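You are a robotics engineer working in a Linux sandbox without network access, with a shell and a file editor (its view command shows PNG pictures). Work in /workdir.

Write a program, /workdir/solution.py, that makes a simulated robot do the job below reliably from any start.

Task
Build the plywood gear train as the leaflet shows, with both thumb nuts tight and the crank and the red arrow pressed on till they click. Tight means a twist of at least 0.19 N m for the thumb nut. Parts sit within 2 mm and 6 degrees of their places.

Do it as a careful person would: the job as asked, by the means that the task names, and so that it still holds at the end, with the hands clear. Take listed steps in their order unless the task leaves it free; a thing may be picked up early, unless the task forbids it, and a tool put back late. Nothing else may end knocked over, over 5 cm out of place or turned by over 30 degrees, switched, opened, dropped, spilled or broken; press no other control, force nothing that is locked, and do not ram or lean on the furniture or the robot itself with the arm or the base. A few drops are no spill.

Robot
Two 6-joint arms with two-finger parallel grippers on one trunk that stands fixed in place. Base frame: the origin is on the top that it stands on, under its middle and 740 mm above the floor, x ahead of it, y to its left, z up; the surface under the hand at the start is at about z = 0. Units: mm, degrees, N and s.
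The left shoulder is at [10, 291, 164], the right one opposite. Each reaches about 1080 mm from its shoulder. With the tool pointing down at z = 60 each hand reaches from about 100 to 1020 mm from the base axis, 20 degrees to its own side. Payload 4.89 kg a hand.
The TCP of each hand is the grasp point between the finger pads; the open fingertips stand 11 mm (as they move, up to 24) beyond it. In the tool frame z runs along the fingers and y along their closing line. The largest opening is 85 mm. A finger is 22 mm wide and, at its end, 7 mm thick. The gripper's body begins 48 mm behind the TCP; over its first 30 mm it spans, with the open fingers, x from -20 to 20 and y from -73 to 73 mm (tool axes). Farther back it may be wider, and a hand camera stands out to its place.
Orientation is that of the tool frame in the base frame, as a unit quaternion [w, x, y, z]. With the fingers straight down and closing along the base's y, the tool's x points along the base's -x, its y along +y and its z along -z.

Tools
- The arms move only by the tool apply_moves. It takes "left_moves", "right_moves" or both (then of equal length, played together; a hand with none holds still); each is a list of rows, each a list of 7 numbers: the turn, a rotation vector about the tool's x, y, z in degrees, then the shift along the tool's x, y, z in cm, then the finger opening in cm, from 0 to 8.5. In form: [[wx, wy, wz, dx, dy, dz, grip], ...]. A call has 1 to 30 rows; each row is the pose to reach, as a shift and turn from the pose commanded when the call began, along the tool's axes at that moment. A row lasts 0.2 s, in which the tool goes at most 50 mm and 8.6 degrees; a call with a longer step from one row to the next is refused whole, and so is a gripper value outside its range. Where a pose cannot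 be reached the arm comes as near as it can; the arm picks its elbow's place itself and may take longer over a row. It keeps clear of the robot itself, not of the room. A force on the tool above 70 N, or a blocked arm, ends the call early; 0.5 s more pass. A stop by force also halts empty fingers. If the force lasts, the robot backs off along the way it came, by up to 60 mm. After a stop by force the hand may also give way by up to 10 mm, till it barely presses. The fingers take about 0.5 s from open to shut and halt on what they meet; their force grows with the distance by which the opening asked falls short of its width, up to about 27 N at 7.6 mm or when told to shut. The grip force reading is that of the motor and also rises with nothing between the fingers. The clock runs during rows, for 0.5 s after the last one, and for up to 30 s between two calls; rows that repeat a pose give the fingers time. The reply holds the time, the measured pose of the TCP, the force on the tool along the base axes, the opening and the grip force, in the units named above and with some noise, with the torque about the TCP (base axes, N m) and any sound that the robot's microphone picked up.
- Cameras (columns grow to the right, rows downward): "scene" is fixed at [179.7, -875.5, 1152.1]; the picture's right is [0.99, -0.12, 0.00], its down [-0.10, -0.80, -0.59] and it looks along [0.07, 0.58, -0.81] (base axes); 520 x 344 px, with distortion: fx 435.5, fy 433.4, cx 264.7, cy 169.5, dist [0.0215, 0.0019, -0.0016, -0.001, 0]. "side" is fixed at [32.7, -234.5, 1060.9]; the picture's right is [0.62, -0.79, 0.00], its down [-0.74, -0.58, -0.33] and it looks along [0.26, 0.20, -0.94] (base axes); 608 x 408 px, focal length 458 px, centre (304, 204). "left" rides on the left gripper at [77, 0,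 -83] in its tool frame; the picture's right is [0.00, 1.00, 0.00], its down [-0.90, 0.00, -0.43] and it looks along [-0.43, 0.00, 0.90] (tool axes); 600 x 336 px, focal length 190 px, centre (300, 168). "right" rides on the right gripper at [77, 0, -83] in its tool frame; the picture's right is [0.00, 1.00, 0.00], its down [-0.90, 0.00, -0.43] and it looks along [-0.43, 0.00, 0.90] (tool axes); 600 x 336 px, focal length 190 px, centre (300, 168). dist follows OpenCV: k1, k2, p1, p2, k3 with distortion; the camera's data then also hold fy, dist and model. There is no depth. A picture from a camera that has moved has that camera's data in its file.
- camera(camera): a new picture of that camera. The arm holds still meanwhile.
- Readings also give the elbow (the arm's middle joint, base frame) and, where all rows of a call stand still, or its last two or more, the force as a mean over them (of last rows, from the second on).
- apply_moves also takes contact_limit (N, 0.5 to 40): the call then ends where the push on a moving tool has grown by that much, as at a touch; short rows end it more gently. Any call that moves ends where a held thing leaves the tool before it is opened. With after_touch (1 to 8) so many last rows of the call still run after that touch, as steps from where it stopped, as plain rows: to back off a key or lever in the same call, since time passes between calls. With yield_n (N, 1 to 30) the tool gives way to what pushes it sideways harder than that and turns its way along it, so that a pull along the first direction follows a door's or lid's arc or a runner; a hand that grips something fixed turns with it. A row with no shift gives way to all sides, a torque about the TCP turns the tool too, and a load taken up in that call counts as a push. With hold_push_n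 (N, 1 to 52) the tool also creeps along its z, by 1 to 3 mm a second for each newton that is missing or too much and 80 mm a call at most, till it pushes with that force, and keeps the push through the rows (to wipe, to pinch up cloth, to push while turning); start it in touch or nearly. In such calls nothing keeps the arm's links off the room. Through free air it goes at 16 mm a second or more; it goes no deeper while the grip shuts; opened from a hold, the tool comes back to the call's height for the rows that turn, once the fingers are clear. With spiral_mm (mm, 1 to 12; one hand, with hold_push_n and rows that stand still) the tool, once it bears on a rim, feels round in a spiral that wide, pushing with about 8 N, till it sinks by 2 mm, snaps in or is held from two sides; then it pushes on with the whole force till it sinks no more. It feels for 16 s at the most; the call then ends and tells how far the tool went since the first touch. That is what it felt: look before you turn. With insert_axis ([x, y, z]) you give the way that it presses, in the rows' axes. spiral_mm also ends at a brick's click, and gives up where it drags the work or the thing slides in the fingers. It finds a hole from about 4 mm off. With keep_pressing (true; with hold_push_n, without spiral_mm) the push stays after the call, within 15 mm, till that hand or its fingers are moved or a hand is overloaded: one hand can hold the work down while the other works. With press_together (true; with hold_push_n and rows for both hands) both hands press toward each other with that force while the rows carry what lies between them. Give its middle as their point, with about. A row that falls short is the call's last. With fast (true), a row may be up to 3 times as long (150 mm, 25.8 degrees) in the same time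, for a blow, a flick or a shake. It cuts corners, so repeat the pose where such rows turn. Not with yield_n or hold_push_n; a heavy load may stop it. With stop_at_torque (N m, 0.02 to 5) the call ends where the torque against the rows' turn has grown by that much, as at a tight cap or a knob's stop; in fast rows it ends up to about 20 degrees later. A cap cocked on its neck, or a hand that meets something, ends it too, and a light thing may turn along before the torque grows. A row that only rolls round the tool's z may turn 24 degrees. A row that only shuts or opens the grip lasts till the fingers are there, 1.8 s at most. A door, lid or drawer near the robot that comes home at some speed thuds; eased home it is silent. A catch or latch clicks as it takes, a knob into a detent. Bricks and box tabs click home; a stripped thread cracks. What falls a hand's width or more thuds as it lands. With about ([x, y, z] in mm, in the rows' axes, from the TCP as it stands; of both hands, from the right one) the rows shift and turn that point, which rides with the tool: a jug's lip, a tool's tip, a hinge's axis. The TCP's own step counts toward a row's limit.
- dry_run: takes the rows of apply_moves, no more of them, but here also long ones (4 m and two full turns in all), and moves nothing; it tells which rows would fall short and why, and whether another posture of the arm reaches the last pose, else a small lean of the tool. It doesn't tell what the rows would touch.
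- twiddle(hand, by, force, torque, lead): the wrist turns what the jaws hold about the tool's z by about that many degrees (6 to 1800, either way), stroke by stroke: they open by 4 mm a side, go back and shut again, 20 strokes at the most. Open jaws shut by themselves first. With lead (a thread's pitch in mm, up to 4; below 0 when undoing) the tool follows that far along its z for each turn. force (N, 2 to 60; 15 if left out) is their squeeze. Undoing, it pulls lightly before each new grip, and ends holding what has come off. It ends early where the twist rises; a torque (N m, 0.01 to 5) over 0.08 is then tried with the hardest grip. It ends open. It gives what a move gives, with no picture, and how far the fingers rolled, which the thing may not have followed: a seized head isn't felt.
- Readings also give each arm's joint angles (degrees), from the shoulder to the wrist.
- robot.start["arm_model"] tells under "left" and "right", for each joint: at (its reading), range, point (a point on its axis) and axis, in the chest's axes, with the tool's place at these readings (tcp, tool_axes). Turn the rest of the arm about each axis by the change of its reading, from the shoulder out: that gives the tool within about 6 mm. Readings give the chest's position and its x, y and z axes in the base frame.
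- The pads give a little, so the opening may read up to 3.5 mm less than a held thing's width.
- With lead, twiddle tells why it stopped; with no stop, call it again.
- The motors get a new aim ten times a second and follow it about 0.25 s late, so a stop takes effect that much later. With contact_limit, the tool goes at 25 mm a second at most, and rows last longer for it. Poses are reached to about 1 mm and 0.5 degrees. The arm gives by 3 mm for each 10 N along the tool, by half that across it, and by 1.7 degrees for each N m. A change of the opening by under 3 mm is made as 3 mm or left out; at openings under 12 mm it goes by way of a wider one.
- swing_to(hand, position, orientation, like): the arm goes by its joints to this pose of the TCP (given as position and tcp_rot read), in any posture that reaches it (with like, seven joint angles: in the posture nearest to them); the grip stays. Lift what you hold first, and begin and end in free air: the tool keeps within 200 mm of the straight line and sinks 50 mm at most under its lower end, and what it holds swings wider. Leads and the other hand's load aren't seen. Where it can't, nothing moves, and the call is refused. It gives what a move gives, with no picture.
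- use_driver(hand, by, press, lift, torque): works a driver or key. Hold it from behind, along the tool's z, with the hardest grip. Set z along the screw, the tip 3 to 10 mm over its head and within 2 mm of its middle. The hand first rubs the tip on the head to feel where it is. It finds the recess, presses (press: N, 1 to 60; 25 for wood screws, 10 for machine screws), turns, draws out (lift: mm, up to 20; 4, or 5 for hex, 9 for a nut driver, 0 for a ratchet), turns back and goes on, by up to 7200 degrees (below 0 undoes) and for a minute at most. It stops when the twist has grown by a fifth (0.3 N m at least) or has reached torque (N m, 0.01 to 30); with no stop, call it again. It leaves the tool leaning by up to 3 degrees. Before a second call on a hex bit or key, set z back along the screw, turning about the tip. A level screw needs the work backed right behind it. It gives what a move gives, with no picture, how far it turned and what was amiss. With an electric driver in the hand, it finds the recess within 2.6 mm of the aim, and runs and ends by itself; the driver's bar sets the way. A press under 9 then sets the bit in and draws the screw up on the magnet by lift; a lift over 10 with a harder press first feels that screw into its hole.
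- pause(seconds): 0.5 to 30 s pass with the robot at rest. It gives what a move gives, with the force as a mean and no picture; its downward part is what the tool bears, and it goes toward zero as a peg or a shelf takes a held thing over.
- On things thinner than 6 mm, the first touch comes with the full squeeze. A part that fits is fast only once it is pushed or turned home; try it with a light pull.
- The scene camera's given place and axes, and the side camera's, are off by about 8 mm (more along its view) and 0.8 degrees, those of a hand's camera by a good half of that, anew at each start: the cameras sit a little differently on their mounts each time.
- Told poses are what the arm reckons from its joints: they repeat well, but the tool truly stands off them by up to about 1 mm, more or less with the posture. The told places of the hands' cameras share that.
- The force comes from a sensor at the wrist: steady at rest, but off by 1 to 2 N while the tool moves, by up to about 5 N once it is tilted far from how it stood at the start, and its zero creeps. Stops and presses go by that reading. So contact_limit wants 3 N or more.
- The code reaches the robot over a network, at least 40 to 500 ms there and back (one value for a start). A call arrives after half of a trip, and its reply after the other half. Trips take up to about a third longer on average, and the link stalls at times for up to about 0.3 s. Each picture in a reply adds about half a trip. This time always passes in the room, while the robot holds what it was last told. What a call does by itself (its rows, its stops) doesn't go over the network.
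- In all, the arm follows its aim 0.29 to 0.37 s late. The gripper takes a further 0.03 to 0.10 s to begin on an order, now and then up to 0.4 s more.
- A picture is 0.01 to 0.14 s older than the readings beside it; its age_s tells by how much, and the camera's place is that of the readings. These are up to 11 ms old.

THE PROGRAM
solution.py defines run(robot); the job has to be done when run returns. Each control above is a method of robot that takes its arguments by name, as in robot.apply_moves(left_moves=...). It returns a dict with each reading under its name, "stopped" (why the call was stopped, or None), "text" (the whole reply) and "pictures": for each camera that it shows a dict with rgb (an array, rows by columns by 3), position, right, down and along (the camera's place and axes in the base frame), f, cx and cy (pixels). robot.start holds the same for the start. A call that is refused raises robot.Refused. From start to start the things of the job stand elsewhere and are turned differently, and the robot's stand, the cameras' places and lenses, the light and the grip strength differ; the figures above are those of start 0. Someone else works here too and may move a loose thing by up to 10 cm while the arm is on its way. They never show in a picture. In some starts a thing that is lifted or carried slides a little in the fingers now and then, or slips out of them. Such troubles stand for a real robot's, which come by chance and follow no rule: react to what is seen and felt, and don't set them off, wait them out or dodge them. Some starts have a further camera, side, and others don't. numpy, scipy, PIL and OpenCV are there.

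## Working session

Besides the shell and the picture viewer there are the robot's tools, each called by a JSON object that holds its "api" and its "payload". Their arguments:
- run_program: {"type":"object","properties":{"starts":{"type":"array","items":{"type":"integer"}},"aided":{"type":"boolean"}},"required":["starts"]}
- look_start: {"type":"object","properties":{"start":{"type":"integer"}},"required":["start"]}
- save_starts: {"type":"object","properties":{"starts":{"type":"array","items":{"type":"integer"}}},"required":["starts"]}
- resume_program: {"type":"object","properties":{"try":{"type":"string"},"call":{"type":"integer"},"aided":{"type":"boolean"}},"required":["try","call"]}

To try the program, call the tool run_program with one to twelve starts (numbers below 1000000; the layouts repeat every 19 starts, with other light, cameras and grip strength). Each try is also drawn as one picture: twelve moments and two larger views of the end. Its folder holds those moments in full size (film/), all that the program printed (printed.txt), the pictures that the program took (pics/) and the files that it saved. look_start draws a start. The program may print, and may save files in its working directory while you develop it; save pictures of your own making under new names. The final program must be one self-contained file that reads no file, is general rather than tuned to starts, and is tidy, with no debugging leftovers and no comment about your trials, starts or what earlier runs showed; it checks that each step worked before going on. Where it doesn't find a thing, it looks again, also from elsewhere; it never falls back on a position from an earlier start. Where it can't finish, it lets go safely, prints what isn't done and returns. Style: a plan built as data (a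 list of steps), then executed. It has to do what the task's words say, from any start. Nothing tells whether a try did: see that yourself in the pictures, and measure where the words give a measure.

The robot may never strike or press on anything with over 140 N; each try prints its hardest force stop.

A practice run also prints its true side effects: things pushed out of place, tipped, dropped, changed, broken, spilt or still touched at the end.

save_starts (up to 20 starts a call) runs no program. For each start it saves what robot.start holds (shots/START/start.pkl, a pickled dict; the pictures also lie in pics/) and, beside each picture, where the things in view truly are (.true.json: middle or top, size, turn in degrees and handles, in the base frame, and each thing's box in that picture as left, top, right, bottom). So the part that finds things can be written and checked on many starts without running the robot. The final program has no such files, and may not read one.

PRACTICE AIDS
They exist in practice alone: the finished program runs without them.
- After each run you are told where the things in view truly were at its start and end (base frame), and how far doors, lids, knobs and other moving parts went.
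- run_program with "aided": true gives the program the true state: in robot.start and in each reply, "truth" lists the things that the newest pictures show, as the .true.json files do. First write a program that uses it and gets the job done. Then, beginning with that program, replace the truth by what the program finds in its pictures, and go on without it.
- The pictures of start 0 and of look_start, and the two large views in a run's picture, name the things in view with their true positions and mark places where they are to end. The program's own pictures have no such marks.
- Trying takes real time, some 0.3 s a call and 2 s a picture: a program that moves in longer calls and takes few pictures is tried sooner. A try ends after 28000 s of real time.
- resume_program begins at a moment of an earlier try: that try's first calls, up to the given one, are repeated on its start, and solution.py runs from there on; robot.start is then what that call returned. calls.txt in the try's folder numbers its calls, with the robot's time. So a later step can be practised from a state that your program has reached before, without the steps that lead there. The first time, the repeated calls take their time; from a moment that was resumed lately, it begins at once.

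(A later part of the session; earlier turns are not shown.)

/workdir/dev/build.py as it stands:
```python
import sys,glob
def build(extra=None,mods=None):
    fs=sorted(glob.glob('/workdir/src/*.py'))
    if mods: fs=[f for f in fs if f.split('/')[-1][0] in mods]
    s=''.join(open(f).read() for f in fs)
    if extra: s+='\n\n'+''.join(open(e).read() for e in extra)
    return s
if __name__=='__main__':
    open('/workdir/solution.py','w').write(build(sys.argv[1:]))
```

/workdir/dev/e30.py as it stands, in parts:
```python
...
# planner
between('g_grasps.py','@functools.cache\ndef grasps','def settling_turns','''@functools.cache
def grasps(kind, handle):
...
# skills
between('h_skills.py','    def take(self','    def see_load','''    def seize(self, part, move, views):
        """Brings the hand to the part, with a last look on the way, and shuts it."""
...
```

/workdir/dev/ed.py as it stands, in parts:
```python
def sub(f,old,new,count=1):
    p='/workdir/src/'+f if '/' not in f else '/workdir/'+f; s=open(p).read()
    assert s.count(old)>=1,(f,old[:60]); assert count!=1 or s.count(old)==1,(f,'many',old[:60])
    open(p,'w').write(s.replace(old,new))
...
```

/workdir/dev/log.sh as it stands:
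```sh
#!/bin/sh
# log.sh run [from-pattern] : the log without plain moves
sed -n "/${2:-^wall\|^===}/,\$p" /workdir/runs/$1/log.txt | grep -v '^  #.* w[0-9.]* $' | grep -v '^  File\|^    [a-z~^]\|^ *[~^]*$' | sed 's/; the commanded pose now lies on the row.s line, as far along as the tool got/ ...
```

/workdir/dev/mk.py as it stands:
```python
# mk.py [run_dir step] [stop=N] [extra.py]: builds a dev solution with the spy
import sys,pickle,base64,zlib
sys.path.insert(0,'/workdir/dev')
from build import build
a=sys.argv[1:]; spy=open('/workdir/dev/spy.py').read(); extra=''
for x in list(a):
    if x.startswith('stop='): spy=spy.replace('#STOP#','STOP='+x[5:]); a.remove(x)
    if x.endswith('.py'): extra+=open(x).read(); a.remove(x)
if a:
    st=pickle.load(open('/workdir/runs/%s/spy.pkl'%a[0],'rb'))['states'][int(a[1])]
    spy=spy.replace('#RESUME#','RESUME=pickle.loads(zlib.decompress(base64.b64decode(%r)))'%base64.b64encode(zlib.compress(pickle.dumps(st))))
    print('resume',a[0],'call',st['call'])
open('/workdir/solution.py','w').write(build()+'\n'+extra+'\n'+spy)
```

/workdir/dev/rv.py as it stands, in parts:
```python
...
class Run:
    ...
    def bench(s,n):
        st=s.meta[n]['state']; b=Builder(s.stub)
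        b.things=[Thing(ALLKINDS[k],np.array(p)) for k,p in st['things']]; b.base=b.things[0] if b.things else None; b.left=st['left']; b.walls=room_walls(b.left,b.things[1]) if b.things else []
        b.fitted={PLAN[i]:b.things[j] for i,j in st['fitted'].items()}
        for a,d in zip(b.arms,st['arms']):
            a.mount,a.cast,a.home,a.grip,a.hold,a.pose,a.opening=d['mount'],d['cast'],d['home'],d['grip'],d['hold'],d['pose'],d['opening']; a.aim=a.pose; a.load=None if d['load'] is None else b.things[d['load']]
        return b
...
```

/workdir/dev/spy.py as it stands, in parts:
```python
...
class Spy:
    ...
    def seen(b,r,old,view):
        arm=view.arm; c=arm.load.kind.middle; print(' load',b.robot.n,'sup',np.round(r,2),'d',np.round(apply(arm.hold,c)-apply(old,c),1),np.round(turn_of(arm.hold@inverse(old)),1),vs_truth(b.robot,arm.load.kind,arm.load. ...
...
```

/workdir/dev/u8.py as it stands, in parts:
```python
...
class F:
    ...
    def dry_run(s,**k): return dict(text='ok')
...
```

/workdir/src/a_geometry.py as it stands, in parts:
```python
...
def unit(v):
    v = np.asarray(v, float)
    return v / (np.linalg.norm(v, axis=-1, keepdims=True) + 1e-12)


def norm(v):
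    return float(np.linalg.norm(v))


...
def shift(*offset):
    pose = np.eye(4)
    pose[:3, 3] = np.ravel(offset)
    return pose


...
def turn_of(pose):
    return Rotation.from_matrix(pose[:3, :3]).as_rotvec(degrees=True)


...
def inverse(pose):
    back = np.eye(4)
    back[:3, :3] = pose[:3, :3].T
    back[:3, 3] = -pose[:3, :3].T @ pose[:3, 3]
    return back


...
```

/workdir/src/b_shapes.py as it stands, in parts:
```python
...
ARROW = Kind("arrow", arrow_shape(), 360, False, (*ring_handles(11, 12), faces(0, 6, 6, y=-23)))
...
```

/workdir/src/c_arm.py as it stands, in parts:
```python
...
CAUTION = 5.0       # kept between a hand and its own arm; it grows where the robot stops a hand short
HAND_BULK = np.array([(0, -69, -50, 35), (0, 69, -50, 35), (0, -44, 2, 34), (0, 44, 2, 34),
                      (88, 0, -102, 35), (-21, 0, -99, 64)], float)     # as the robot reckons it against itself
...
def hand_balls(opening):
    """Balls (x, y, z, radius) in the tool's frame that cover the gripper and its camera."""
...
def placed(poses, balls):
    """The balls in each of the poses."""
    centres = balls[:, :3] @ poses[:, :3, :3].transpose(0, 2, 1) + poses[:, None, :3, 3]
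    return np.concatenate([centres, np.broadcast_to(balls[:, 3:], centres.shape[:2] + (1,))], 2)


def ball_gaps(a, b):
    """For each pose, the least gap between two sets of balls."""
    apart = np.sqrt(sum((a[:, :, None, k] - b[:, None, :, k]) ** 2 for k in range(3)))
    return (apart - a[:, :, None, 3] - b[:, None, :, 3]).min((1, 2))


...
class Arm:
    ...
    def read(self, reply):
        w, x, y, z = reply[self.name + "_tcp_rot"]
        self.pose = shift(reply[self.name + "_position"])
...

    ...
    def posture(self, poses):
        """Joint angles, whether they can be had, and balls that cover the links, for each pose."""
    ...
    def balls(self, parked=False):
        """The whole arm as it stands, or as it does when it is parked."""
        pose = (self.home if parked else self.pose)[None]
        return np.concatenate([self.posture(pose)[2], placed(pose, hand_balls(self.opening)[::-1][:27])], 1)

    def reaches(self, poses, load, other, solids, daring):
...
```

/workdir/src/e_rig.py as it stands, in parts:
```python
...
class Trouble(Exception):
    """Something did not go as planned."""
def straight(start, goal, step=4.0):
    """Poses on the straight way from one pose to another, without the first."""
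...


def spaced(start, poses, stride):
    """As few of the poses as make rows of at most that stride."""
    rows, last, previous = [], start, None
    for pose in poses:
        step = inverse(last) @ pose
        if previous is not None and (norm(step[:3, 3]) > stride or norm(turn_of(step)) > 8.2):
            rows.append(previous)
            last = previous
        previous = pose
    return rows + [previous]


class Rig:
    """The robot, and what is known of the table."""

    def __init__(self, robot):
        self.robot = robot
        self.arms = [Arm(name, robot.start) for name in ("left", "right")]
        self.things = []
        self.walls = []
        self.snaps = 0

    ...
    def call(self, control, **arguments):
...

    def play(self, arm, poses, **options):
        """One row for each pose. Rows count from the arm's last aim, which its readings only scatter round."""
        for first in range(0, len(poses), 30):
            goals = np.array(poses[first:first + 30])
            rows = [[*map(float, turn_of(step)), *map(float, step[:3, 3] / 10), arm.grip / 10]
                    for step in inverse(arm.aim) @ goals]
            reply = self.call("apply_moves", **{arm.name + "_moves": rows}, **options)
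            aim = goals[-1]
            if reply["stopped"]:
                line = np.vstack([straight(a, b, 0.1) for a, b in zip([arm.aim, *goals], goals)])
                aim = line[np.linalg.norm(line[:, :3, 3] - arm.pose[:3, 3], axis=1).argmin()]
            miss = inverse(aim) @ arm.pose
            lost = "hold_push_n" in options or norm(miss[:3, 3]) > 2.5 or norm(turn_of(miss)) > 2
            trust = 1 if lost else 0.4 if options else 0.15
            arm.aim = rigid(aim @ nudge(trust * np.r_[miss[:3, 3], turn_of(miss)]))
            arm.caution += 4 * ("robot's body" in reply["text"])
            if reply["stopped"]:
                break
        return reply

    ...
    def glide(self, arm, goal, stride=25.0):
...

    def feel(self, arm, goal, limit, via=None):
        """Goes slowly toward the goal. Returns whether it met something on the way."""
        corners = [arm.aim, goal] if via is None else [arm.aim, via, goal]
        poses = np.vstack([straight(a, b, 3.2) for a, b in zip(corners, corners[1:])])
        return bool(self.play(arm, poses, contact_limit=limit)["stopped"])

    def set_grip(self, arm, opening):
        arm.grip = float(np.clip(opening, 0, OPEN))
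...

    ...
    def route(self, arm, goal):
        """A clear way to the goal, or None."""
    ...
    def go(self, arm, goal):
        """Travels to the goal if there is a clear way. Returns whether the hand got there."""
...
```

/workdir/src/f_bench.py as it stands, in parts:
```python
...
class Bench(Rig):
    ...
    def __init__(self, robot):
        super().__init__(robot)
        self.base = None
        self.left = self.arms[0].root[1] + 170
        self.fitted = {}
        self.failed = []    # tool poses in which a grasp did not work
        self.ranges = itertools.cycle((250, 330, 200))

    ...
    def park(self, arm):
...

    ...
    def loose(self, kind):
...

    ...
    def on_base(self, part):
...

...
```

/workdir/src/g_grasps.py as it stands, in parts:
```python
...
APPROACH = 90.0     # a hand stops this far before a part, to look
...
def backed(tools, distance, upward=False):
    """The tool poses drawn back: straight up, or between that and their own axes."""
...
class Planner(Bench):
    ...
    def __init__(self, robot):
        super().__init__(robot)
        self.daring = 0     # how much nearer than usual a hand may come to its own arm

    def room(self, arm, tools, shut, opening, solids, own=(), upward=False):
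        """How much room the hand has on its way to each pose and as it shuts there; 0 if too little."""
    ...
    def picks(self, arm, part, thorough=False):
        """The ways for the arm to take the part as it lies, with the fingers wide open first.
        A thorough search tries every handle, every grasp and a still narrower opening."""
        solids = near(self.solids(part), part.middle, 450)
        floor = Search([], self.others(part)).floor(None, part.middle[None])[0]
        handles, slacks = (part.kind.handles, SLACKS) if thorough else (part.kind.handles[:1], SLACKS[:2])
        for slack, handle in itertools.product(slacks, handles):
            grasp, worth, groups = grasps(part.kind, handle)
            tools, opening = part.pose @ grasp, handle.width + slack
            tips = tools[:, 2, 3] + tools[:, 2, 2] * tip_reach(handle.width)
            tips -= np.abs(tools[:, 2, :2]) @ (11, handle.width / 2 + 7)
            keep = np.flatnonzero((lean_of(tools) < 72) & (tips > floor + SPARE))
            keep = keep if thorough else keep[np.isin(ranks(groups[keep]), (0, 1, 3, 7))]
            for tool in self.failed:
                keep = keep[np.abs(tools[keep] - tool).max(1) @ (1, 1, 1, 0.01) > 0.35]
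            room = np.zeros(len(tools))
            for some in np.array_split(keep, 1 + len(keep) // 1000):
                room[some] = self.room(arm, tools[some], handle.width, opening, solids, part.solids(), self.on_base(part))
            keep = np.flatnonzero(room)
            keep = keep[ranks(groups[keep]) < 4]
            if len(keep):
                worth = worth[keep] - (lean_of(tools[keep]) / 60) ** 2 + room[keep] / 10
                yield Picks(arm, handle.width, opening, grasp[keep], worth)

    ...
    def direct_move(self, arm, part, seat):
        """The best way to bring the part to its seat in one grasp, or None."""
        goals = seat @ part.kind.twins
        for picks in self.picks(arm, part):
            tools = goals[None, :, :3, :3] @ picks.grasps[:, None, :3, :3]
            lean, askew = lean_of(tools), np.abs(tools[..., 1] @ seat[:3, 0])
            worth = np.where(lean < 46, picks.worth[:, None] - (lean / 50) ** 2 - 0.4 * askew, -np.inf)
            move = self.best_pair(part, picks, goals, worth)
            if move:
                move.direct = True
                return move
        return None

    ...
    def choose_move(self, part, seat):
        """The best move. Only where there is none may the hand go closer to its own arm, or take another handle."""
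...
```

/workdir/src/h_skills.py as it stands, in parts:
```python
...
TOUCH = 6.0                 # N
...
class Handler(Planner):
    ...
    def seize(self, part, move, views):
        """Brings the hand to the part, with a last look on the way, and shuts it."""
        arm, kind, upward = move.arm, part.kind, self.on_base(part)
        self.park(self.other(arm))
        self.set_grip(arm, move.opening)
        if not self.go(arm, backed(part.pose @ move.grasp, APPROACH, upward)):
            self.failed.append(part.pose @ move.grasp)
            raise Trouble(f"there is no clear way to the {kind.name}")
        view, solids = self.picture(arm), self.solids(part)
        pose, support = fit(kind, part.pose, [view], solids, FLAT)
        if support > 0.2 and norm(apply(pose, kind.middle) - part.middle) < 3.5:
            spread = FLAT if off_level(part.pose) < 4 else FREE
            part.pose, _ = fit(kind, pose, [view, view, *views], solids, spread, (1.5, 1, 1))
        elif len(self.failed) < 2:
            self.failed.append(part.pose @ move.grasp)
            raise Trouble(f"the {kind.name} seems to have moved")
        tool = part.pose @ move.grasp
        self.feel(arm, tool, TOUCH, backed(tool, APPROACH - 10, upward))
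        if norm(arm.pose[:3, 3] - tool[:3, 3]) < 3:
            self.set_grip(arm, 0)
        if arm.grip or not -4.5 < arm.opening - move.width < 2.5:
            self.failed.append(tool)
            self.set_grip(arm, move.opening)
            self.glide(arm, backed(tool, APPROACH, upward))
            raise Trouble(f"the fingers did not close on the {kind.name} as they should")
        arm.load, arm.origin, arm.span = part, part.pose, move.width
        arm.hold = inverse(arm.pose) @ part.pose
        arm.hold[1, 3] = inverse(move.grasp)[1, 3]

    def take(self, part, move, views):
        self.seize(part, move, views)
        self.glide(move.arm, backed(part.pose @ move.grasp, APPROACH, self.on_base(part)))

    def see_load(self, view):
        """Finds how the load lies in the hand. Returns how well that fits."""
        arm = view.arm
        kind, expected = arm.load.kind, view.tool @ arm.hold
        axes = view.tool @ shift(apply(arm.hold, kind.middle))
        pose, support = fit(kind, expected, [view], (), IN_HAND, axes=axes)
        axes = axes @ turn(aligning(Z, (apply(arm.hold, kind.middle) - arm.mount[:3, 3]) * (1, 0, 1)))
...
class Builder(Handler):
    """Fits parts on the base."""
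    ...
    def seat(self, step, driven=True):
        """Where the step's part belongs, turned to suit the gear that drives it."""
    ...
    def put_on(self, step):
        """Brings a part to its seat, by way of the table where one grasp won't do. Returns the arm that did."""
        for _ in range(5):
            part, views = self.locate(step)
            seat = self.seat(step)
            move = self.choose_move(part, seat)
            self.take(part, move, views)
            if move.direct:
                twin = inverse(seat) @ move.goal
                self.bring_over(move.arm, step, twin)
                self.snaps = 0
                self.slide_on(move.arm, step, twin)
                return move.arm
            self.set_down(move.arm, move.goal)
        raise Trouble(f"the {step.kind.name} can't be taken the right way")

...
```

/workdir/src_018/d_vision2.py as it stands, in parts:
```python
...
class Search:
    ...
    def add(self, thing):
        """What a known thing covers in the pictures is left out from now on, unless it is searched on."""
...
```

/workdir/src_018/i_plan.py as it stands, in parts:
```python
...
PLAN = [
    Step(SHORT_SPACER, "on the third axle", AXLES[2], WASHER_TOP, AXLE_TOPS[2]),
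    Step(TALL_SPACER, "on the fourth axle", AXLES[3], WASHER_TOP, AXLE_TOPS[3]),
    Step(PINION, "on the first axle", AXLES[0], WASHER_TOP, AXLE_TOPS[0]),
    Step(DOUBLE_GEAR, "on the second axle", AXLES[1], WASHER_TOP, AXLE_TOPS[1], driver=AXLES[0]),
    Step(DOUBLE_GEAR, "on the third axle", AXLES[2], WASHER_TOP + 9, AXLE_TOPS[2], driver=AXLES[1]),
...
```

```bash
cd /workdir && export OMP_NUM_THREADS=1 OPENBLAS_NUM_THREADS=1 && cp -r src src_019 && cat dev/ed.py && cat dev/x_dry.py | head -30 && cat > dev/e5.py <<'E'
from ed import *
sub('e_rig','''    def play(self, arm, poses, **options):
        """One row for each pose. Rows count from the arm's last aim, which its readings only scatter round."""
        for first in range(0, len(poses), 30):
            goals = np.array(poses[first:first + 30])
            rows = [[*map(float, turn_of(step)), *map(float, step[:3, 3] / 10), arm.grip / 10]
                    for step in inverse(arm.aim) @ goals]
            reply = self.call("apply_moves", **{arm.name + "_moves": rows}, **options)
''','''    def in_reach(self, arm, poses):
        """Whether the robot itself finds that it can go through the poses."""
        with contextlib.suppress(self.robot.Refused):
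            return "fall short" not in self.robot.dry_run(**rows_for(arm, poses[-30:]))["text"]
        return True

    def play(self, arm, poses, **options):
        """Moves through the poses, till something stops the hand."""
        for first in range(0, len(poses), 30):
            goals = np.array(poses[first:first + 30])
            reply = self.call("apply_moves", **rows_for(arm, goals), **options)
''')
sub('e_rig','''            if reply["stopped"]:
                break
        return reply
''','''            if reply["stopped"] or "out of reach" in reply["text"]:
                break
        return reply
''')
sub('e_rig','''class Rig:
''','''def rows_for(arm, poses):
    """One row for each pose. Rows count from the arm's last aim, which its readings only scatter round."""
    return {arm.name + "_moves": [[*map(float, turn_of(step)), *map(float, step[:3, 3] / 10), arm.grip / 10]
                                  for step in inverse(arm.aim) @ poses]}


class Rig:
''')
sub('e_rig','''    def feel(self, arm, goal, limit, via=None):
        """Goes slowly toward the goal. Returns whether it met something on the way."""
        corners = [arm.aim, goal] if via is None else [arm.aim, via, goal]
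        poses = np.vstack([straight(a, b, 3.2) for a, b in zip(corners, corners[1:])])
        return bool(self.play(arm, poses, contact_limit=limit)["stopped"])
''','''    def feel(self, arm, goal, limit, via=None):
        """Goes slowly toward the goal. Returns whether it met something on the way."""
        met = bool(self.play(arm, creeping(arm.aim, via, goal), contact_limit=limit)["stopped"])
        if not met and norm(arm.pose[:3, 3] - goal[:3, 3]) > 6:
            raise Trouble(f"the {arm.name} hand did not arrive")
        return met
''')
sub('e_rig','''def spaced(start''','''def creeping(*corners):
    """Poses in short steps through the corners that are given."""
    corners = [corner for corner in corners if corner is not None]
    return np.vstack([straight(a, b, 3.2) for a, b in zip(corners, corners[1:])])


def spaced(start''')
sub('c_arm','''        """The whole arm as it stands, or as it does when it is parked."""
        pose = (self.home if parked else self.pose)[None]
        return np.concatenate([self.posture(pose)[2], placed(pose, hand_balls(self.opening)[::-1][:27])], 1)
''','''        """The whole arm as it stands, or, with some room to spare, as it does when it is parked."""
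        pose = (self.home if parked else self.pose)[None]
        balls = np.concatenate([self.posture(pose)[2], placed(pose, hand_balls(self.opening)[::-1][:27])], 1)
        return balls + (0, 0, 0, 12 * parked)
''')
sub('g_grasps','''        self.daring = 0     # how much nearer than usual a hand may come to its own arm
''','''        self.daring = 0     # how much nearer than usual a hand may come to its own arm
        self.barred = []    # tool poses that the robot has found to be out of reach
''')
sub('g_grasps','''            for tool in self.failed:
                keep = keep[np.abs(tools[keep] - tool).max(1) @ (1, 1, 1, 0.01) > 0.35]
''','''            for shunned, unlike in ((self.failed, 0.35), (self.barred, 0.06)):
                for tool in shunned:
                    keep = keep[np.abs(tools[keep] - tool).max(1) @ (1, 1, 1, 0.01) > unlike]
''')
sub('h_skills','''        """Brings the hand to the part, with a last look on the way, and shuts it."""
''','''        """Brings the hand to the part, with a last look on the way, and shuts it.
        Returns False, with nothing touched, where the hand can't get there."""
''')
sub('h_skills','''            self.failed.append(part.pose @ move.grasp)
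            raise Trouble(f"there is no clear way to the {kind.name}")
''','''            self.barred.append(part.pose @ move.grasp)
            return False
''')
sub('h_skills','''        self.feel(arm, tool, TOUCH, backed(tool, APPROACH - 10, upward))
        if norm(arm.pose[:3, 3] - tool[:3, 3]) < 3:
''','''        before = backed(tool, APPROACH - 10, upward)
        if not self.in_reach(arm, creeping(arm.aim, before, tool)):
            self.barred.append(tool)
            return False
        self.feel(arm, tool, TOUCH, before)
        if norm(arm.pose[:3, 3] - tool[:3, 3]) < 3:
''')
sub('h_skills','''        arm.hold[1, 3] = inverse(move.grasp)[1, 3]

    def take(self, part, move, views):
        self.seize(part, move, views)
        self.glide(move.arm, backed(part.pose @ move.grasp, APPROACH, self.on_base(part)))
''','''        arm.hold[1, 3] = inverse(move.grasp)[1, 3]
        return True

    def take(self, part, seat, views):
        """Lifts the part by the best grasp that the hand can get to. Returns the move that it belongs to."""
        for _ in range(12):
            move = self.choose_move(part, seat)
            if self.seize(part, move, views):
                self.glide(move.arm, backed(part.pose @ move.grasp, APPROACH, self.on_base(part)))
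                return move
        raise Trouble(f"there is no clear way to the {part.kind.name}")
''')
sub('h_skills','''            move = self.choose_move(part, seat)
            self.take(part, move, views)
''','''            move = self.take(part, seat, views)
''')
sub('h_skills','''            if move:
                self.seize(part, move, views)
                self.straighten''','''            if move and self.seize(part, move, views):
                self.straighten''')
sub('h_skills','''        self.failed = []
        for arm in self.arms:''','''        self.failed, self.barred = [], []
        for arm in self.arms:''')
E
cd dev && python e5.py && cd .. && grep -n "barred" src/*.py
```

```text
def sub(f,old,new,count=1):
    p='/workdir/src/'+f if '/' not in f else '/workdir/'+f; s=open(p).read()
    assert s.count(old)>=1,(f,old[:60]); assert count!=1 or s.count(old)==1,(f,'many',old[:60])
    open(p,'w').write(s.replace(old,new))
def between(f,a,b,new):
    p='/workdir/src/'+f; s=open(p).read(); i=s.index(a); j=s.index(b,i) if b else len(s)
    open(p,'w').write(s[:i]+new+s[j:])
def run(robot):
    import pickle,time
    t0=time.time()
    b=Builder(robot); arm=b.arms[1]; odd=int(abs(robot.start['right_position'][0]*10)); rng=np.random.default_rng(odd); out=[]
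    b.glide(arm,shift(0,0,max(0,300-arm.pose[2,3]))@arm.pose,44); b.go(arm,arm.home); b.go(b.arms[0],b.arms[0].home)
    def ask(kind,P):
        way=b.route(arm,P[0])
        if way is None: return 0
        rows=list(way[np.linspace(0,len(way)-1,20).round().astype(int)[1:]])+list(P[1:])
        rows=[[*map(float,turn_of(s)),*map(float,s[:3,3]/10),arm.grip/10] for s in inverse(arm.aim)@np.array(rows)]
        try: t=robot.dry_run(right_moves=rows)['text']
        except robot.Refused as e: t='REF '+str(e)
        out.append((kind,P,arm.grip,t.split('\ntruth')[0])); return 1
    for op in (14,26,38,55,85):
        b.set_grip(arm,op); n=0
        while n<70 and time.time()-t0<700:
            R=rng.uniform(70,115); a=rng.uniform(-30,60); p=arm.root*(1,1,0)+R*toward(a)+rng.uniform(15,35)*Z
            d=a+rng.uniform(-40,40); L=rng.uniform(25,62)
            T=pointing_down(p,d,-L) if rng.random()<.5 else pointing_down(p,d+180,L)
            if T[:2,2]@toward(a)[:2]>0: continue
            far=shift(70*toward(a))@T
            P=np.array([backed(far,120),far,T]); _,poss,links=arm.posture(P); g=ball_gaps(placed(P,HAND_BULK),links[:,:15])
            if not poss[:2].all() or g[:2].min()<15: continue
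            n+=ask('foot',P)
        n=0
        while n<70 and time.time()-t0<700:
            p=np.array([rng.uniform(200,480),-rng.uniform(60,520),rng.uniform(18,50)])
            T=pointing_down(p,rng.uniform(0,360),rng.choice([-1,1])*rng.uniform(35,66))@turn(rng.uniform(-20,20)*Z)
            P=np.array([backed(T,90,True),T]); _,poss,links=arm.posture(P); g=ball_gaps(placed(P,HAND_BULK),links[:,:15]); w=ball_gaps(links[:,26:],links[:,:13]); s=solid_gaps(links[:,15:],MAST)
            if b.gaps(arm,P,op,b.solids()).min()<0 or (min(g.min(),w.min()-25,s.min()-10)>45 and rng.random()<.93): continueTraceback (most recent call last):
  File "/workdir/dev/e5.py", line 2, in <module>
    sub('e_rig','''    def play(self, arm, poses, **options):
    ~~~^^^^^^^^^^^^^^^^^^^^^^^^^^^^^^^^^^^^^^^^^^^^^^^^^^^^^^
            """One row for each pose. Rows count from the arm's last aim, which its readings only scatter round."""
            ^^^^^^^^^^^^^^^^^^^^^^^^^^^^^^^^^^^^^^^^^^^^^^^^^^^^^^^^^^^^^^^^^^^^^^^^^^^^^^^^^^^^^^^^^^^^^^^^^^^^^^^
    ...<15 lines>...
                reply = self.call("apply_moves", **rows_for(arm, goals), **options)
                ^^^^^^^^^^^^^^^^^^^^^^^^^^^^^^^^^^^^^^^^^^^^^^^^^^^^^^^^^^^^^^^^^^^
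    ''')
    ^^^^
  File "/workdir/dev/ed.py", line 2, in sub
    p='/workdir/src/'+f if '/' not in f else '/workdir/'+f; s=open(p).read()
                                                              ~~~~^^^
FileNotFoundError: [Errno 2] No such file or directory: '/workdir/src/e_rig'
```

```bash
cd /workdir/dev && sed -i "s/sub('\([a-z]_[a-z]*\)',/sub('\1.py',/" e5.py && python - <<'E'
s=open('e5.py').read()
s=s.replace("""''','''            self.barred.append(part.pose @ move.grasp)
            return False""","""''','''            self.failed.append(part.pose @ move.grasp)
            return False""")
open('e5.py','w').write(s)
E
python e5.py && cd .. && grep -n "barred" src/*.py; cat dev/rv.py; cat dev/u8.py
```

```text
src/g_grasps.py:99:        self.barred = []    # tool poses that the robot has found to be out of reach
src/g_grasps.py:129:            for shunned, unlike in ((self.failed, 0.35), (self.barred, 0.06)):
src/h_skills.py:59:            self.barred.append(tool)
src/h_skills.py:374:        self.failed, self.barred = [], []
# reload the views of a run
exec(open('/workdir/dev/data.py').read())
ALLKINDS={k.name:k for k in(BASE,LEAFLET,GEAR_BOARD,BRIDGE_BOARD,*KIT)}
class Stub:
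    class Refused(Exception): pass
    def __init__(s,n): s.start=pickle.load(open(f'/workdir/shots/{n%19}/start.pkl','rb'))
class Run:
    def __init__(s,name):
        s.name=name; s.dir='/workdir/runs/'+name; s.d=pickle.load(open(s.dir+'/spy.pkl','rb')); s.meta={m['n']:m for m in s.d['views']}; s.stub=Stub(int(name.split('start')[1]))
        s.files=sorted(f for f in glob.glob(s.dir+'/pics/*.png') if ('left' in f or 'right' in f) and not os.path.basename(f).startswith('000'))
        s.files.sort(key=lambda f:int(os.path.basename(f).split('_')[0])); s.files=dict(zip(s.meta,s.files[-len(s.meta):]))
    def bench(s,n):
        st=s.meta[n]['state']; b=Builder(s.stub)
        b.things=[Thing(ALLKINDS[k],np.array(p)) for k,p in st['things']]; b.base=b.things[0] if b.things else None; b.left=st['left']; b.walls=room_walls(b.left,b.things[1]) if b.things else []
        b.fitted={PLAN[i]:b.things[j] for i,j in st['fitted'].items()}
        for a,d in zip(b.arms,st['arms']):
            a.mount,a.cast,a.home,a.grip,a.hold,a.pose,a.opening=d['mount'],d['cast'],d['home'],d['grip'],d['hold'],d['pose'],d['opening']; a.aim=a.pose; a.load=None if d['load'] is None else b.things[d['load']]
        return b
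    def view(s,n,b=None):
        m=s.meta[n]; c=s.bench(n); arm=c.arms[m['cam']=='right']; cam=m['tool']@CAMERA_MOUNT
        p=dict(rgb=cv2.imread(s.files[n])[...,::-1].copy(),right=cam[:3,0],down=cam[:3,1],along=cam[:3,2],position=cam[:3,3],f=m['f'],cx=m['centre'][0]+.5,cy=m['centre'][1]+.5)
        v=View(p,arm,c.other(arm)); v.n=n; v.truth=m['truth']; v.tag=m['tag']; v.b=c
        if b: v.arm=b.arms[m['cam']=='right']
        return v
    def near(s,v,kind,place):
        return min((t for t in v.b.things if t.kind is kind),key=lambda t:norm(t.middle[:2]-place[:2]))
def zoom(v,centre,items=(),k=6,size=240,stretch=False):
    u=v.project(np.array(centre,float)[None])[0]; M=np.array([[k,0,size/2-k*u[0]],[0,k,size/2-k*u[1]]],float)
    im=cv2.warpAffine(v.rgb[...,::-1].copy(),M,(size,size),flags=cv2.INTER_CUBIC)
    if stretch: im=cv2.normalize(im,None,0,255,cv2.NORM_MINMAX)
    for kind,p in items:
        pts,_,off,tr=v.compare(kind,p,[],1)
        if len(pts):
            for q,w in zip(v.project(pts),tr): cv2.circle(im,tuple(np.round(M@[*q,1]).astype(int).tolist()),1,(255,0,255) if w>.2 else (255,255,0),-1)
    return im
exec(open('/workdir/dev/data.py').read()); exec(open('/workdir/dev/x_dry.py').read())
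class F:
    class Refused(Exception): pass
    start=pickle.load(open('/workdir/shots/7/start.pkl','rb'))
    def dry_run(s,**k): return dict(text='ok')
def play(self,arm,poses,**o): arm.pose=arm.aim=poses[-1]; arm.opening=arm.grip; return dict(stopped=None)
Rig.play=play
os.chdir('/tmp'); t=time.time(); run(F()); print(len(pickle.load(open('dry.pkl','rb'))),time.time()-t)
```

```bash
cd /workdir && export OMP_NUM_THREADS=1 OPENBLAS_NUM_THREADS=1 && cat > dev/u9.py <<'E'
exec(open('/workdir/dev/rv.py').read())
R=Run('019_start83'); b=R.bench(443); step=PLAN[11]; part=b.loose(ARROW)[0]; arm=b.arms[1]
for k in range(12):
    t=time.time()
    try: m=b.choose_move(part,b.seat(step))
    except Trouble as e: print(e,time.time()-t); break
    T=part.pose@m.grasp; J,pos,L=arm.posture(T[None]); g=ball_gaps(placed(T[None],HAND_BULK),L[:,:15])
    print(m.arm.name,m.direct,m.width,m.opening,b.daring,T[:3,3].round(1),T[:3,2].round(2),T[:3,0].round(2),'gap %.0f'%g[0],'%.1fs'%(time.time()-t),b.route(arm,backed(T,90)) is not None)
    b.barred.append(T)
E
timeout 500 python dev/u9.py; python dev/mk.py 019_start83 11
```

```text
right False 22 38 0 [ 156.4 -355.2   29.7] [-0.53 -0.36 -0.77] [ 0.64  0.43 -0.64] gap 12 0.6s True
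right False 22 38 3 [ 156.5 -353.4   31.3] [-0.42 -0.48 -0.77] [ 0.5   0.58 -0.64] gap 2 0.3s True
right False 22 38 3 [ 156.5 -353.4   31.3] [-0.42 -0.48 -0.77] [-0.5  -0.58  0.64] gap 2 0.3s True
right False 22 30 3 [ 157.5 -352.1   27.7] [-0.5  -0.58 -0.64] [-0.42 -0.48  0.77] gap 3 0.4s True
right False 22 38 6 [ 156.4 -355.2   29.7] [-0.53 -0.36 -0.77] [-0.64 -0.43  0.64] gap 2 0.5s True
right False 22 38 9 [ 166.5 -356.6   25.3] [-0.76 -0.05 -0.64] [-0.64 -0.04  0.77] gap -2 0.8s True
right False 22 30 12 [ 156.8 -349.4   29.3] [-0.34 -0.69 -0.64] [-0.28 -0.58  0.77] gap -6 1.1s True
neither hand can take the arrow where it lies 2.1288816928863525
resume 019_start83 call 431
```

{"api": "resume_program", "payload": {"try": "019_start83", "call": 431, "aided": true}}

```text
start 83: the program ran to its end; ended at 1443 s after 168 calls; force stops 0; side effects: none; picture: runs/024_start83/film.png
truly, at the start (base frame, mm): gear train base middle [292.0, 3.0, 37.0], turned -84.0 degrees; drive pinion middle [187.0, 475.0, 34.0], turned -76.0 degrees; double gear middle [305.0, 341.0, 24.0], turned 14.0 degrees; double gear middle [172.0, -63.0, 8.0], turned 125.0 degrees; output gear middle [160.0, 363.0, 35.0], turned 28.0 degrees; short spacer middle [129.0, 297.0, 5.0], turned -76.0 degrees; tall spacer middle [243.0, 339.0, 25.0], turned 49.0 degrees; pillar sleeve middle [149.0, -298.0, 18.0], turned -29.0 degrees; pillar sleeve middle [288.0, -276.0, 34.0], turned 45.0 degrees; bridge plate middle [332.0, -305.0, 28.0], turned -90.0 degrees; thumb nut middle [391.0, -186.0, 6.0], turned 52.0 degrees; thumb nut middle [239.0, -430.0, 22.0], turned -173.0 degrees; crank middle [234.0, -320.0, 27.0], turned 179.0 degrees; arrow middle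 [149.0, -348.0, 6.0], turned -161.0 degrees; gear parts board middle [270.0, 290.0, 8.0], turned -90.0 degrees; gear train leaflet middle [561.0, -44.0, 133.0], turned -90.0 degrees
truly, at the end (base frame, mm): gear train base middle [289.0, 2.0, 37.0], turned -85.0 degrees; drive pinion middle [283.0, 65.0, 56.0], turned -85.0 degrees; double gear middle [291.0, -19.0, 39.0], turned -123.0 degrees; double gear middle [287.0, 23.0, 30.0], turned 95.0 degrees; output gear middle [295.0, -62.0, 65.0], turned -84.0 degrees; short spacer middle [291.0, -19.0, 27.0], turned 77.0 degrees; tall spacer middle [295.0, -62.0, 31.0], turned 28.0 degrees; pillar sleeve middle [299.0, -110.0, 38.0], turned -152.0 degrees; pillar sleeve middle [278.0, 113.0, 38.0], turned -155.0 degrees; bridge plate middle [289.0, 2.0, 59.0], turned 95.0 degrees; thumb nut middle [278.0, 113.0, 68.0], turned 157.0 degrees; thumb nut middle [299.0, -110.0, 68.0], turned -126.0 degrees; crank middle [271.0, 64.0, 91.0], turned -85.0 degrees; arrow middle [284.0, -63.0, 86.0], turned -85.0 degrees; gear parts board middle [270.0, 290.0, 8.0], turned -90.0 degrees; bridge parts board middle [270.0, -305.0, 13.0], turned -90.0 degrees
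['step 12 '] [] ['The gear train is built.', 'END clock 1443.0 cpu 10 MB 212']
```

```bash
cd /workdir && sh dev/log.sh 024_start83 'step 11' 230 | head -70; cat runs/024_start83/printed.txt | head; python dev/mk.py
```

```text
=== step 11 the arrow pressed on the output gear call 431 clock 0
 base sup 0.65 d [-0.27 -0.23] -0.10 err[-0.6 -0.6 -0. ] yaw -85 tilt 0
 shaft 440 output gear c[293.9  -62.27  65.52] yaw -84.7 tilt 0.2 ~err[-1.1 -0.3  0.5] yaw -85 tilt 0
   sups   [0.32, 0.17, 0.13, 0.14, 0.19, 0.19, 0.16, 0.14, 0.19]
 spot 443 0.87 arrow c[ 148.66 -347.66    6.  ] yaw -161.2 tilt 0.0 ~err[-0.3  0.3 -0. ] yaw -161 tilt 0
 move right interim lean 40/40 worth 0.11 width 22 open 38 daring 0 goal [ 430.47 -339.5     0.  ] tilt 0
  #449 dry_run right hand would fall short: row 23, 24, 25, 26, 27, 28, 29 (row 23: the arm would meet the robot's body; short by 5.0 mm and 0.0 degrees; another posture of the arm reaches the last pose)
   sups seize [0.65, 0.64] 
 move right interim lean 40/40 worth 0.22 width 22 open 38 daring 3 goal [ 432.22 -337.22    0.  ] tilt 0
  #454 dry_run right hand would fall short: row 20, 21, 22, 23, 24, 25, 26, 27, 28, 29 (row 20: the arm would meet the robot's body; short by 4.0 mm and 0.0 degrees; another posture of the arm reaches the last pose)
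   sups seize [0.66, 0.65] 
 move right interim lean 40/40 worth 0.21 width 22 open 38 daring 3 goal [ 432.22 -337.22    0.  ] tilt 0
  #459 dry_run right hand would fall short: row 20, 21, 22, 23, 24, 25, 26, 27, 28, 29 (row 20: the arm would meet the robot's body; short by 5.0 mm and 0.0 degrees; another posture of the arm reaches the last pose)
   sups seize [0.61, 0.62] 
 move right interim lean 50/50 worth -0.34 width 22 open 30 daring 3 goal [ 430.47 -339.5     0.  ] tilt 0
  #464 dry_run right hand would fall short: row 21, 22, 23, 24, 25, 26, 27, 28, 29 (row 21: the arm would meet the robot's body; short by 5.0 mm and 0.0 degrees; another posture of the arm reaches the last pose)
   sups seize [0.6, 0.61] 
 move right interim lean 40/40 worth 0.17 width 22 open 38 daring 6 goal [ 430.47 -339.5     0.  ] tilt 0
  #469 dry_run right hand would fall short: row 23, 24, 25, 26, 27, 28, 29 (row 23: the arm would meet the robot's body; short by 6.0 mm and 0.0 degrees; another posture of the arm reaches the last pose)
   sups seize [0.62, 0.62] 
 move right interim lean 50/50 worth -0.26 width 22 open 38 daring 9 goal [ 430.47 -350.5     0.  ] tilt 0
  #474 dry_run every row is in reach
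   felt False miss [-0.2  0.5  0.3] 
   sups seize [0.56, 0.57] 
 load 480 sup 0.58 d [ 2.5 -0.2  3.1] [ 1.2  1.6 -1.6] arrow c[ 439.19 -340.86   95.21] yaw 122.0 tilt 1.7 ~err[0.2 0.1 0.2] yaw 123 tilt 0
  #481 1202s  r30 contact=4 p[ 434.7 -367.    25.9] F[-0.9 -2.   3.2] T[-0.03 -0.15 -0.11] w21.6 stopped in row 30 (right hand): TOUCH
   felt True miss [ 0.4 -0.3  2.6] h -0.4
 spot 486 0.82 arrow c[ 440.38 -345.78    6.  ] yaw 120.2 tilt 0.0 ~err[ 0.4  0.2 -0. ] yaw 121 tilt 0
 move right direct lean 0/0 worth 1.47 width 22 open 38 daring 0 goal [294.34 -62.23  79.8 ] tilt 0
  #491 dry_run every row is in reach
   felt False miss [0.6 0.4 0.1] 
   sups seize [0.53, 0.53] 
 load 497 sup 0.47 d [-0.7 -0.1  0. ] [-0.   0.   1.6] arrow c[282.04 -63.71 114.24] yaw -86.2 tilt 0.3 ~err[ 0.  -0.7  0.2] yaw -87 tilt 0
 base sup 0.68 d [0.56 0.24] 0.02 err[-0.  -0.4 -0. ] yaw -85 tilt 0
   felt False miss [-0.4 -0.2  0.3] h 98.1
 load 500 sup 0.49 d [-0.  -0.1  0. ] [-0.   0.1  0.4] arrow c[283.74 -63.12 104.13] yaw -85.0 tilt 0.3 ~err[-0.3 -0.1  0.1] yaw -86 tilt 0
 base sup 0.69 d [-0.02 -0.12] -0.03 err[-0.  -0.5 -0. ] yaw -85 tilt 0
  #501 1238s  r8 contact=8.0 p[295.3 -61.8 106. ] F[-0.5 -0.8  0.6] T[-0.03 -0.01  0.01] w22.0 heard: snap | stopped in row 8 (right hand): TOUCH
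   felt True miss [0.2 0.1 5.5] h 80.5
   felt False miss [ 0.1 -0.5  0.8] h 81.6
 base sup 0.63 d [-0.12  0.22] -0.01 err[-0.2 -0.3  0. ] yaw -85 tilt 0
 onpin 505 -0.3 arrow c[283.6  -63.01  85.48] yaw -84.9 tilt 0.1 ~err[-0.4 -0.  -0.5] yaw -85 tilt 0
   sups find_on_pin [0.56, 0.55, 0.16, 0.1] 
 base sup 0.56 d [ 0.48 -0.39] 0.04 err[ 0.3 -0.6  0. ] yaw -85 tilt 0
 point 516 False arrow c[284.12 -63.38  85.48] yaw -85.0 tilt 0.1 ~err[ 0.1 -0.4 -0.5] yaw -85 tilt 0 base yaw -84.7
 done None local [ 0.07 -0.2  -0.32] spin -0.3 arrow c[284.12 -63.38  85.48] yaw -85.0 tilt 0.1 ~err[ 0.1 -0.4 -0.5] yaw -85 tilt 0
=== step 12 the crank pressed on the drive pinion call 516 clock 1261.6
 base sup 0.66 d [0.31 0.47] -0.09 err[ 0.6 -0.2  0. ] yaw -85 tilt 0
 shaft 527 drive pinion c[283.97  65.3   56.27] yaw 95.5 tilt 0.2 ~err[1.  0.3 0.3] yaw -85 tilt 0
   sups   [0.32, 0.19, 0.19, 0.2, 0.18]
 spot 532 0.74 crank c[ 234.25 -320.43   26.75] yaw 179.5 tilt 0.0 ~err[ 0.3 -0.4 -0.3] yaw 179 tilt 0
 move right interim lean 20/20 worth 1.33 width 22 open 38 daring 0 goal [ 431.87 -336.87    0.  ] tilt 0
  #537 dry_run every row is in reach
   felt False miss [ 0.4 -0.9 -0.4] 
   sups seize [0.57, 0.54] 
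 load 544 sup 0.52 d [-0.3 -0.2  0. ] [-0.  -0.2 -0.9] crank c[ 439.98 -344.45  100.92] yaw 45.8 tilt 0.5 ~err[-1.   0.6 -0.1] yaw 47 tilt 0
  #545 1334s  r30 contact=4 p[ 431.8 -335.4   29.5] F[-0.4 -1.3  2. ] T[ 0.09 -0.06  0.02] w22.0 stopped in row 30 (right hand): TOUCH
   felt True miss [-0.1  0.3  3.1] h 0.1
 spot 550 0.70 crank c[ 439.8  -344.67   10.75] yaw 44.8 tilt 0.0 ~err[-1.2  0.3 -0.2] yaw 46 tilt 0
 move right direct lean 0/0 worth 1.44 width 22 open 38 daring 0 goal [283.79  65.45  79.8 ] tilt 0
  #555 dry_run every row is in reach
   felt False miss [ 0.3 -0.  -0. ] 
   sups seize [0.53, 0.5] 
 load 562 sup 0.54 d [ 0.2 -0.   0. ] [0.  0.1 0.2] crank c[271.54  63.43 118.83] yaw -84.5 tilt 0.1 ~err[ 0.5 -0.6 -0.2] yaw -85 tilt 0
 base sup 0.64 d [-0.83 -0.3 ] -0.03 err[-0.2 -0.5 -0. ] yaw -85 tilt 0
   felt False miss [-0.2 -0.5  0.1] h 97.9
 load 565 sup 0.55 d [-0.1  0.   0. ] [0.  0.1 0.1] crank c[271.35  63.62 108.79] yaw -84.6 tilt 0.2 ~err[ 0.4 -0.4 -0.2] yaw -85 tilt 0
 base sup 0.62 d [-0.01  0.01] 0.01 err[-0.2 -0.5 -0. ] yaw -85 tilt 0
  #566 1373s  r8 contact=8.0 p[283.2  66.2 108.1] F[-0.4 -0.3  2. ] T[0.   0.01 0.01] w21.6 stopped in row 8 (right hand): TOUCH
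   felt True miss [0.4 0.9 6.2] h 81.2
['step 12 '] [] ['The gear train is built.', 'END clock 1443.0 cpu 10 MB 212']
```

```bash
cd /workdir && export OMP_NUM_THREADS=1 OPENBLAS_NUM_THREADS=1 && cat > dev/x_dry2.py <<'E'
def experiment(b,step):
    import pickle,time,re
    t0=time.time(); part=b.loose(ARROW)[0]; arm=b.arms[1]; out=[]
    b.park(b.arms[0]); b.daring=40; C=[]
    for p in b.picks(arm,part,True):
        if p.opening-p.width==8:
            T=part.pose@p.grasps; seen=set()
            for t in T:
                key=tuple(t[:3,[0,2]].round(2).ravel())
                if key not in seen: seen.add(key); C.append((t,p.opening,p.width))
    P=np.array([c[0] for c in C]); g=ball_gaps(placed(P,HAND_BULK),arm.posture(P)[2][:,:15])
    print(len(C),'candidates')
    for i in np.argsort(-g)[:45]:
        if time.time()-t0>600: break
        T,op,w=C[i]; b.set_grip(arm,op); arm.caution=CAUTION
        if not b.go(arm,backed(T,APPROACH)): print('no way',i); continue
        level=unit(-T[:3,2]*(1,1,0)); level=unit(level-T[:3,1]*(level@T[:3,1]))
        ways=[T[None],creeping(arm.aim,T),straight(shift(-50*T[:3,2])@T,T,2.5),straight(shift(40*unit(level+.3*Z))@T,T,2.5)]
        res=[]
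        for way in ways:
            t=b.robot.robot.dry_run(**rows_for(arm,way))['text'].split('\ntruth')[0]
            res.append('ok' if t.startswith('every') else re.search(r'row [\d, ]+',t).group(0)[4:7]+'/%d'%len(way)+('A' if 'another' in t else ''))
        print('w',w,T[:3,3].round(1),T[:3,2].round(2),T[:3,0].round(2),'gap %.0f'%g[i],res)
    raise RuntimeError('done')
Builder.attempt=lambda b,step,arm:experiment(b,step)
E
cat > dev/u10.py <<'E'
exec(open('/workdir/dev/rv.py').read()); exec(open('/workdir/dev/x_dry2.py').read())
R=Run('019_start83'); b=R.bench(443)
class F:
    def dry_run(s,**k): assert len(k['right_moves'])<=30; return dict(text='x would fall short: row 1, 2 (another')
b.robot.robot=F()
def play(self,arm,poses,**o): arm.pose=arm.aim=poses[-1]; arm.opening=arm.grip; return dict(stopped=None)
Rig.play=play
experiment(b,None)
E
time timeout 400 python dev/u10.py 2>&1 | tail -12; python dev/mk.py 019_start83 11 dev/x_dry2.py
```

```text
w 22 [ 154.1 -351.1   27.8] [-0.12 -0.63 -0.77] [-0.15 -0.75  0.64] gap -20 ['1, /1A', '1, /29A', '1, /20A', '1, /16A']
w 22 [ 154.1 -351.1   27.8] [-0.12 -0.63 -0.77] [ 0.15  0.75 -0.64] gap -20 ['1, /1A', '1, /29A', '1, /20A', '1, /16A']
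w 22 [ 165.1 -363.6   25.3] [-0.69  0.34 -0.64] [-0.58  0.28  0.77] gap -25 ['1, /1A', '1, /29A', '1, /20A', '1, /16A']
w 22 [ 152.2 -348.5   25.4] [ 0.05 -0.76 -0.64] [ 0.04 -0.64  0.77] gap -29 ['1, /1A', '1, /29A', '1, /20A', '1, /16A']
w 22 [ 152.3 -349.2   28.6] [ 0.05 -0.76 -0.64] [-0.04  0.64 -0.77] gap -29 ['1, /1A', '1, /29A', '1, /20A', '1, /16A']
w 22 [ 159.9 -358.9   28.6] [-0.63  0.12 -0.77] [-0.75  0.15  0.64] gap -35 ['1, /1A', '1, /29A', '1, /20A', '1, /16A']
Traceback (most recent call last):
  File "/workdir/dev/u10.py", line 8, in <module>
    experiment(b,None)
    ~~~~~~~~~~^^^^^^^^
  File "<string>", line 24, in experiment
RuntimeError: done
resume 019_start83 call 431
real	0m2.883s
user	0m2.411s
sys	0m0.262s
```

{"api": "resume_program", "payload": {"try": "019_start83", "call": 431}}

```text
start 83: the program ran to its end; ended at 1211 s after 81 calls; force stops 0; side effects: none; picture: runs/025_start83/film.png
truly, at the start (base frame, mm): gear train base middle [292.0, 3.0, 37.0], turned -84.0 degrees; drive pinion middle [187.0, 475.0, 34.0], turned -76.0 degrees; double gear middle [305.0, 341.0, 24.0], turned 14.0 degrees; double gear middle [172.0, -63.0, 8.0], turned 125.0 degrees; output gear middle [160.0, 363.0, 35.0], turned 28.0 degrees; short spacer middle [129.0, 297.0, 5.0], turned -76.0 degrees; tall spacer middle [243.0, 339.0, 25.0], turned 49.0 degrees; pillar sleeve middle [149.0, -298.0, 18.0], turned -29.0 degrees; pillar sleeve middle [288.0, -276.0, 34.0], turned 45.0 degrees; bridge plate middle [332.0, -305.0, 28.0], turned -90.0 degrees; thumb nut middle [391.0, -186.0, 6.0], turned 52.0 degrees; thumb nut middle [239.0, -430.0, 22.0], turned -173.0 degrees; crank middle [234.0, -320.0, 27.0],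 turned 179.0 degrees; arrow middle [149.0, -348.0, 6.0], turned -161.0 degrees; gear parts board middle [270.0, 290.0, 8.0], turned -90.0 degrees; gear train leaflet middle [561.0, -44.0, 133.0], turned -90.0 degrees
truly, at the end (base frame, mm): gear train base middle [289.0, 2.0, 37.0], turned -85.0 degrees; drive pinion middle [283.0, 65.0, 56.0], turned -85.0 degrees; double gear middle [291.0, -19.0, 39.0], turned -123.0 degrees; double gear middle [287.0, 23.0, 30.0], turned 95.0 degrees; output gear middle [295.0, -62.0, 65.0], turned -85.0 degrees; pillar sleeve middle [278.0, 113.0, 38.0], turned -155.0 degrees; bridge plate middle [289.0, 2.0, 59.0], turned 95.0 degrees; thumb nut middle [278.0, 113.0, 68.0], turned 157.0 degrees; thumb nut middle [299.0, -110.0, 68.0], turned -126.0 degrees; crank middle [234.0, -320.0, 27.0], turned 179.0 degrees; arrow middle [149.0, -348.0, 6.0], turned -161.0 degrees; bridge parts board middle [270.0, -305.0, 13.0], turned -90.0 degrees; gear parts board middle [270.0, 290.0, 8.0], turned -90.0 degrees
EXC RuntimeError('done')
['step 11 '] [] ['END clock 1211.1 cpu 2 MB 117']
```

```bash
cd /workdir && grep '^w \|^no way\|candid' runs/025_start83/log.txt; python dev/mk.py
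```

```text
16 candidates
w 22 [ 157.5 -352.1   27.7] [-0.5  -0.58 -0.64] [-0.42 -0.48  0.77] gap 3 ['1 /1A', '22,/29A', 'ok', 'ok']
w 22 [ 157.1 -352.6   27.8] [-0.42 -0.48 -0.77] [ 0.5   0.58 -0.64] gap 3 ['1 /1A', '20,/29A', 'ok', 'ok']
w 22 [ 157.1 -352.6   27.8] [-0.42 -0.48 -0.77] [-0.5  -0.58  0.64] gap 3 ['1 /1A', '20,/29A', 'ok', 'ok']
w 22 [ 155.6 -355.7   28.6] [-0.53 -0.36 -0.77] [-0.64 -0.43  0.64] gap 1 ['1 /1A', '22,/29A', 'ok', 'ok']
w 22 [ 156.  -351.1   28.6] [-0.28 -0.58 -0.77] [-0.34 -0.69  0.64] gap -8 ['1 /1', '16,/29', '12,/20', '16 /16']
w 22 [ 156.  -351.1   28.6] [-0.28 -0.58 -0.77] [ 0.34  0.69 -0.64] gap -8 ['1 /1', '16,/29', '12,/20', '16 /16']
w 22 [ 155.5 -352.1   26.7] [-0.34 -0.69 -0.64] [-0.28 -0.58  0.77] gap -9 ['1 /1', '16,/29', '12,/20', '16 /16']
w 22 [ 162.9 -359.5   26.3] [-0.75  0.15 -0.64] [-0.63  0.12  0.77] gap -17 ['1 /1', '27,/29', '20 /20', '16 /16']
w 22 [ 154.6 -348.6   25.4] [-0.15 -0.75 -0.64] [-0.12 -0.63  0.77] gap -18 ['1 /1', '14,/29', '11,/20', '15,/16']
w 22 [ 159.9 -358.9   28.6] [-0.63  0.12 -0.77] [ 0.75 -0.15 -0.64] gap -19 ['1 /1', '21,/29', '17,/20', '16 /16']
no way 13
no way 3
no way 5
no way 15
no way 4
no way 6
```

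```bash
cd /workdir && export OMP_NUM_THREADS=1 OPENBLAS_NUM_THREADS=1 && grep -n "hull" src/*.py | head -20 && sed -n 38,85p src/h_skills.py
```

```text
src/a_geometry.py:137:        """Points whose hull is the solid, grown a little, in its own frame."""
src/b_shapes.py:148:    def hull(self):
src/b_shapes.py:329:        self.hull = self.shape.hull()
src/b_shapes.py:330:        self.height = self.hull[:, 2].max()
src/b_shapes.py:331:        self.middle = (self.hull.min(0) + self.hull.max(0)) / 2
src/b_shapes.py:332:        self.radius = np.linalg.norm(self.hull - self.middle, axis=1).max()
src/d_vision2.py:57:            hull = kind.hull @ turns.transpose(0, 2, 1) + poses[:, None, :3, 3]
src/d_vision2.py:58:            poses[:, 2, 3] = (self.floor(kind, hull) - hull[..., 2]).max(1)
src/e_rig.py:166:        load = np.pad(apply(arm.hold, arm.load.kind.hull), ((0, 0), (0, 1))) if arm.load else NO_LOAD
src/g_grasps.py:50:    hull = kind.hull - np.average([solid.pose[:3, 3] for solid in kind.shape.solids], 0, volumes)
src/g_grasps.py:53:        heights = [-apply(turn(angle * toward(way)), hull)[:, 2].min() for angle in (tilt + 5, tilt + 6)]

    def seize(self, part, move, views):
        """Brings the hand to the part, with a last look on the way, and shuts it.
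        Returns False, with nothing touched, where the hand can't get there."""
        arm, kind, upward = move.arm, part.kind, self.on_base(part)
        self.park(self.other(arm))
        self.set_grip(arm, move.opening)
        if not self.go(arm, backed(part.pose @ move.grasp, APPROACH, upward)):
            self.failed.append(part.pose @ move.grasp)
            return False
        view, solids = self.picture(arm), self.solids(part)
        pose, support = fit(kind, part.pose, [view], solids, FLAT)
        if support > 0.2 and norm(apply(pose, kind.middle) - part.middle) < 3.5:
            spread = FLAT if off_level(part.pose) < 4 else FREE
            part.pose, _ = fit(kind, pose, [view, view, *views], solids, spread, (1.5, 1, 1))
        elif len(self.failed) < 2:
            self.failed.append(part.pose @ move.grasp)
            raise Trouble(f"the {kind.name} seems to have moved")
        tool = part.pose @ move.grasp
        before = backed(tool, APPROACH - 10, upward)
        if not self.in_reach(arm, creeping(arm.aim, before, tool)):
            self.barred.append(tool)
            return False
        self.feel(arm, tool, TOUCH, before)
        if norm(arm.pose[:3, 3] - tool[:3, 3]) < 3:
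            self.set_grip(arm, 0)
        if arm.grip or not -4.5 < arm.opening - move.width < 2.5:
            self.failed.append(tool)
            self.set_grip(arm, move.opening)
            self.glide(arm, backed(tool, APPROACH, upward))
            raise Trouble(f"the fingers did not close on the {kind.name} as they should")
        arm.load, arm.origin, arm.span = part, part.pose, move.width
        arm.hold = inverse(arm.pose) @ part.pose
        arm.hold[1, 3] = inverse(move.grasp)[1, 3]
        return True

    def take(self, part, seat, views):
        """Lifts the part by the best grasp that the hand can get to. Returns the move that it belongs to."""
        for _ in range(12):
            move = self.choose_move(part, seat)
            if self.seize(part, move, views):
                self.glide(move.arm, backed(part.pose @ move.grasp, APPROACH, self.on_base(part)))
                return move
        raise Trouble(f"there is no clear way to the {part.kind.name}")

    def see_load(self, view):
        """Finds how the load lies in the hand. Returns how well that fits."""
        arm = view.arm
```

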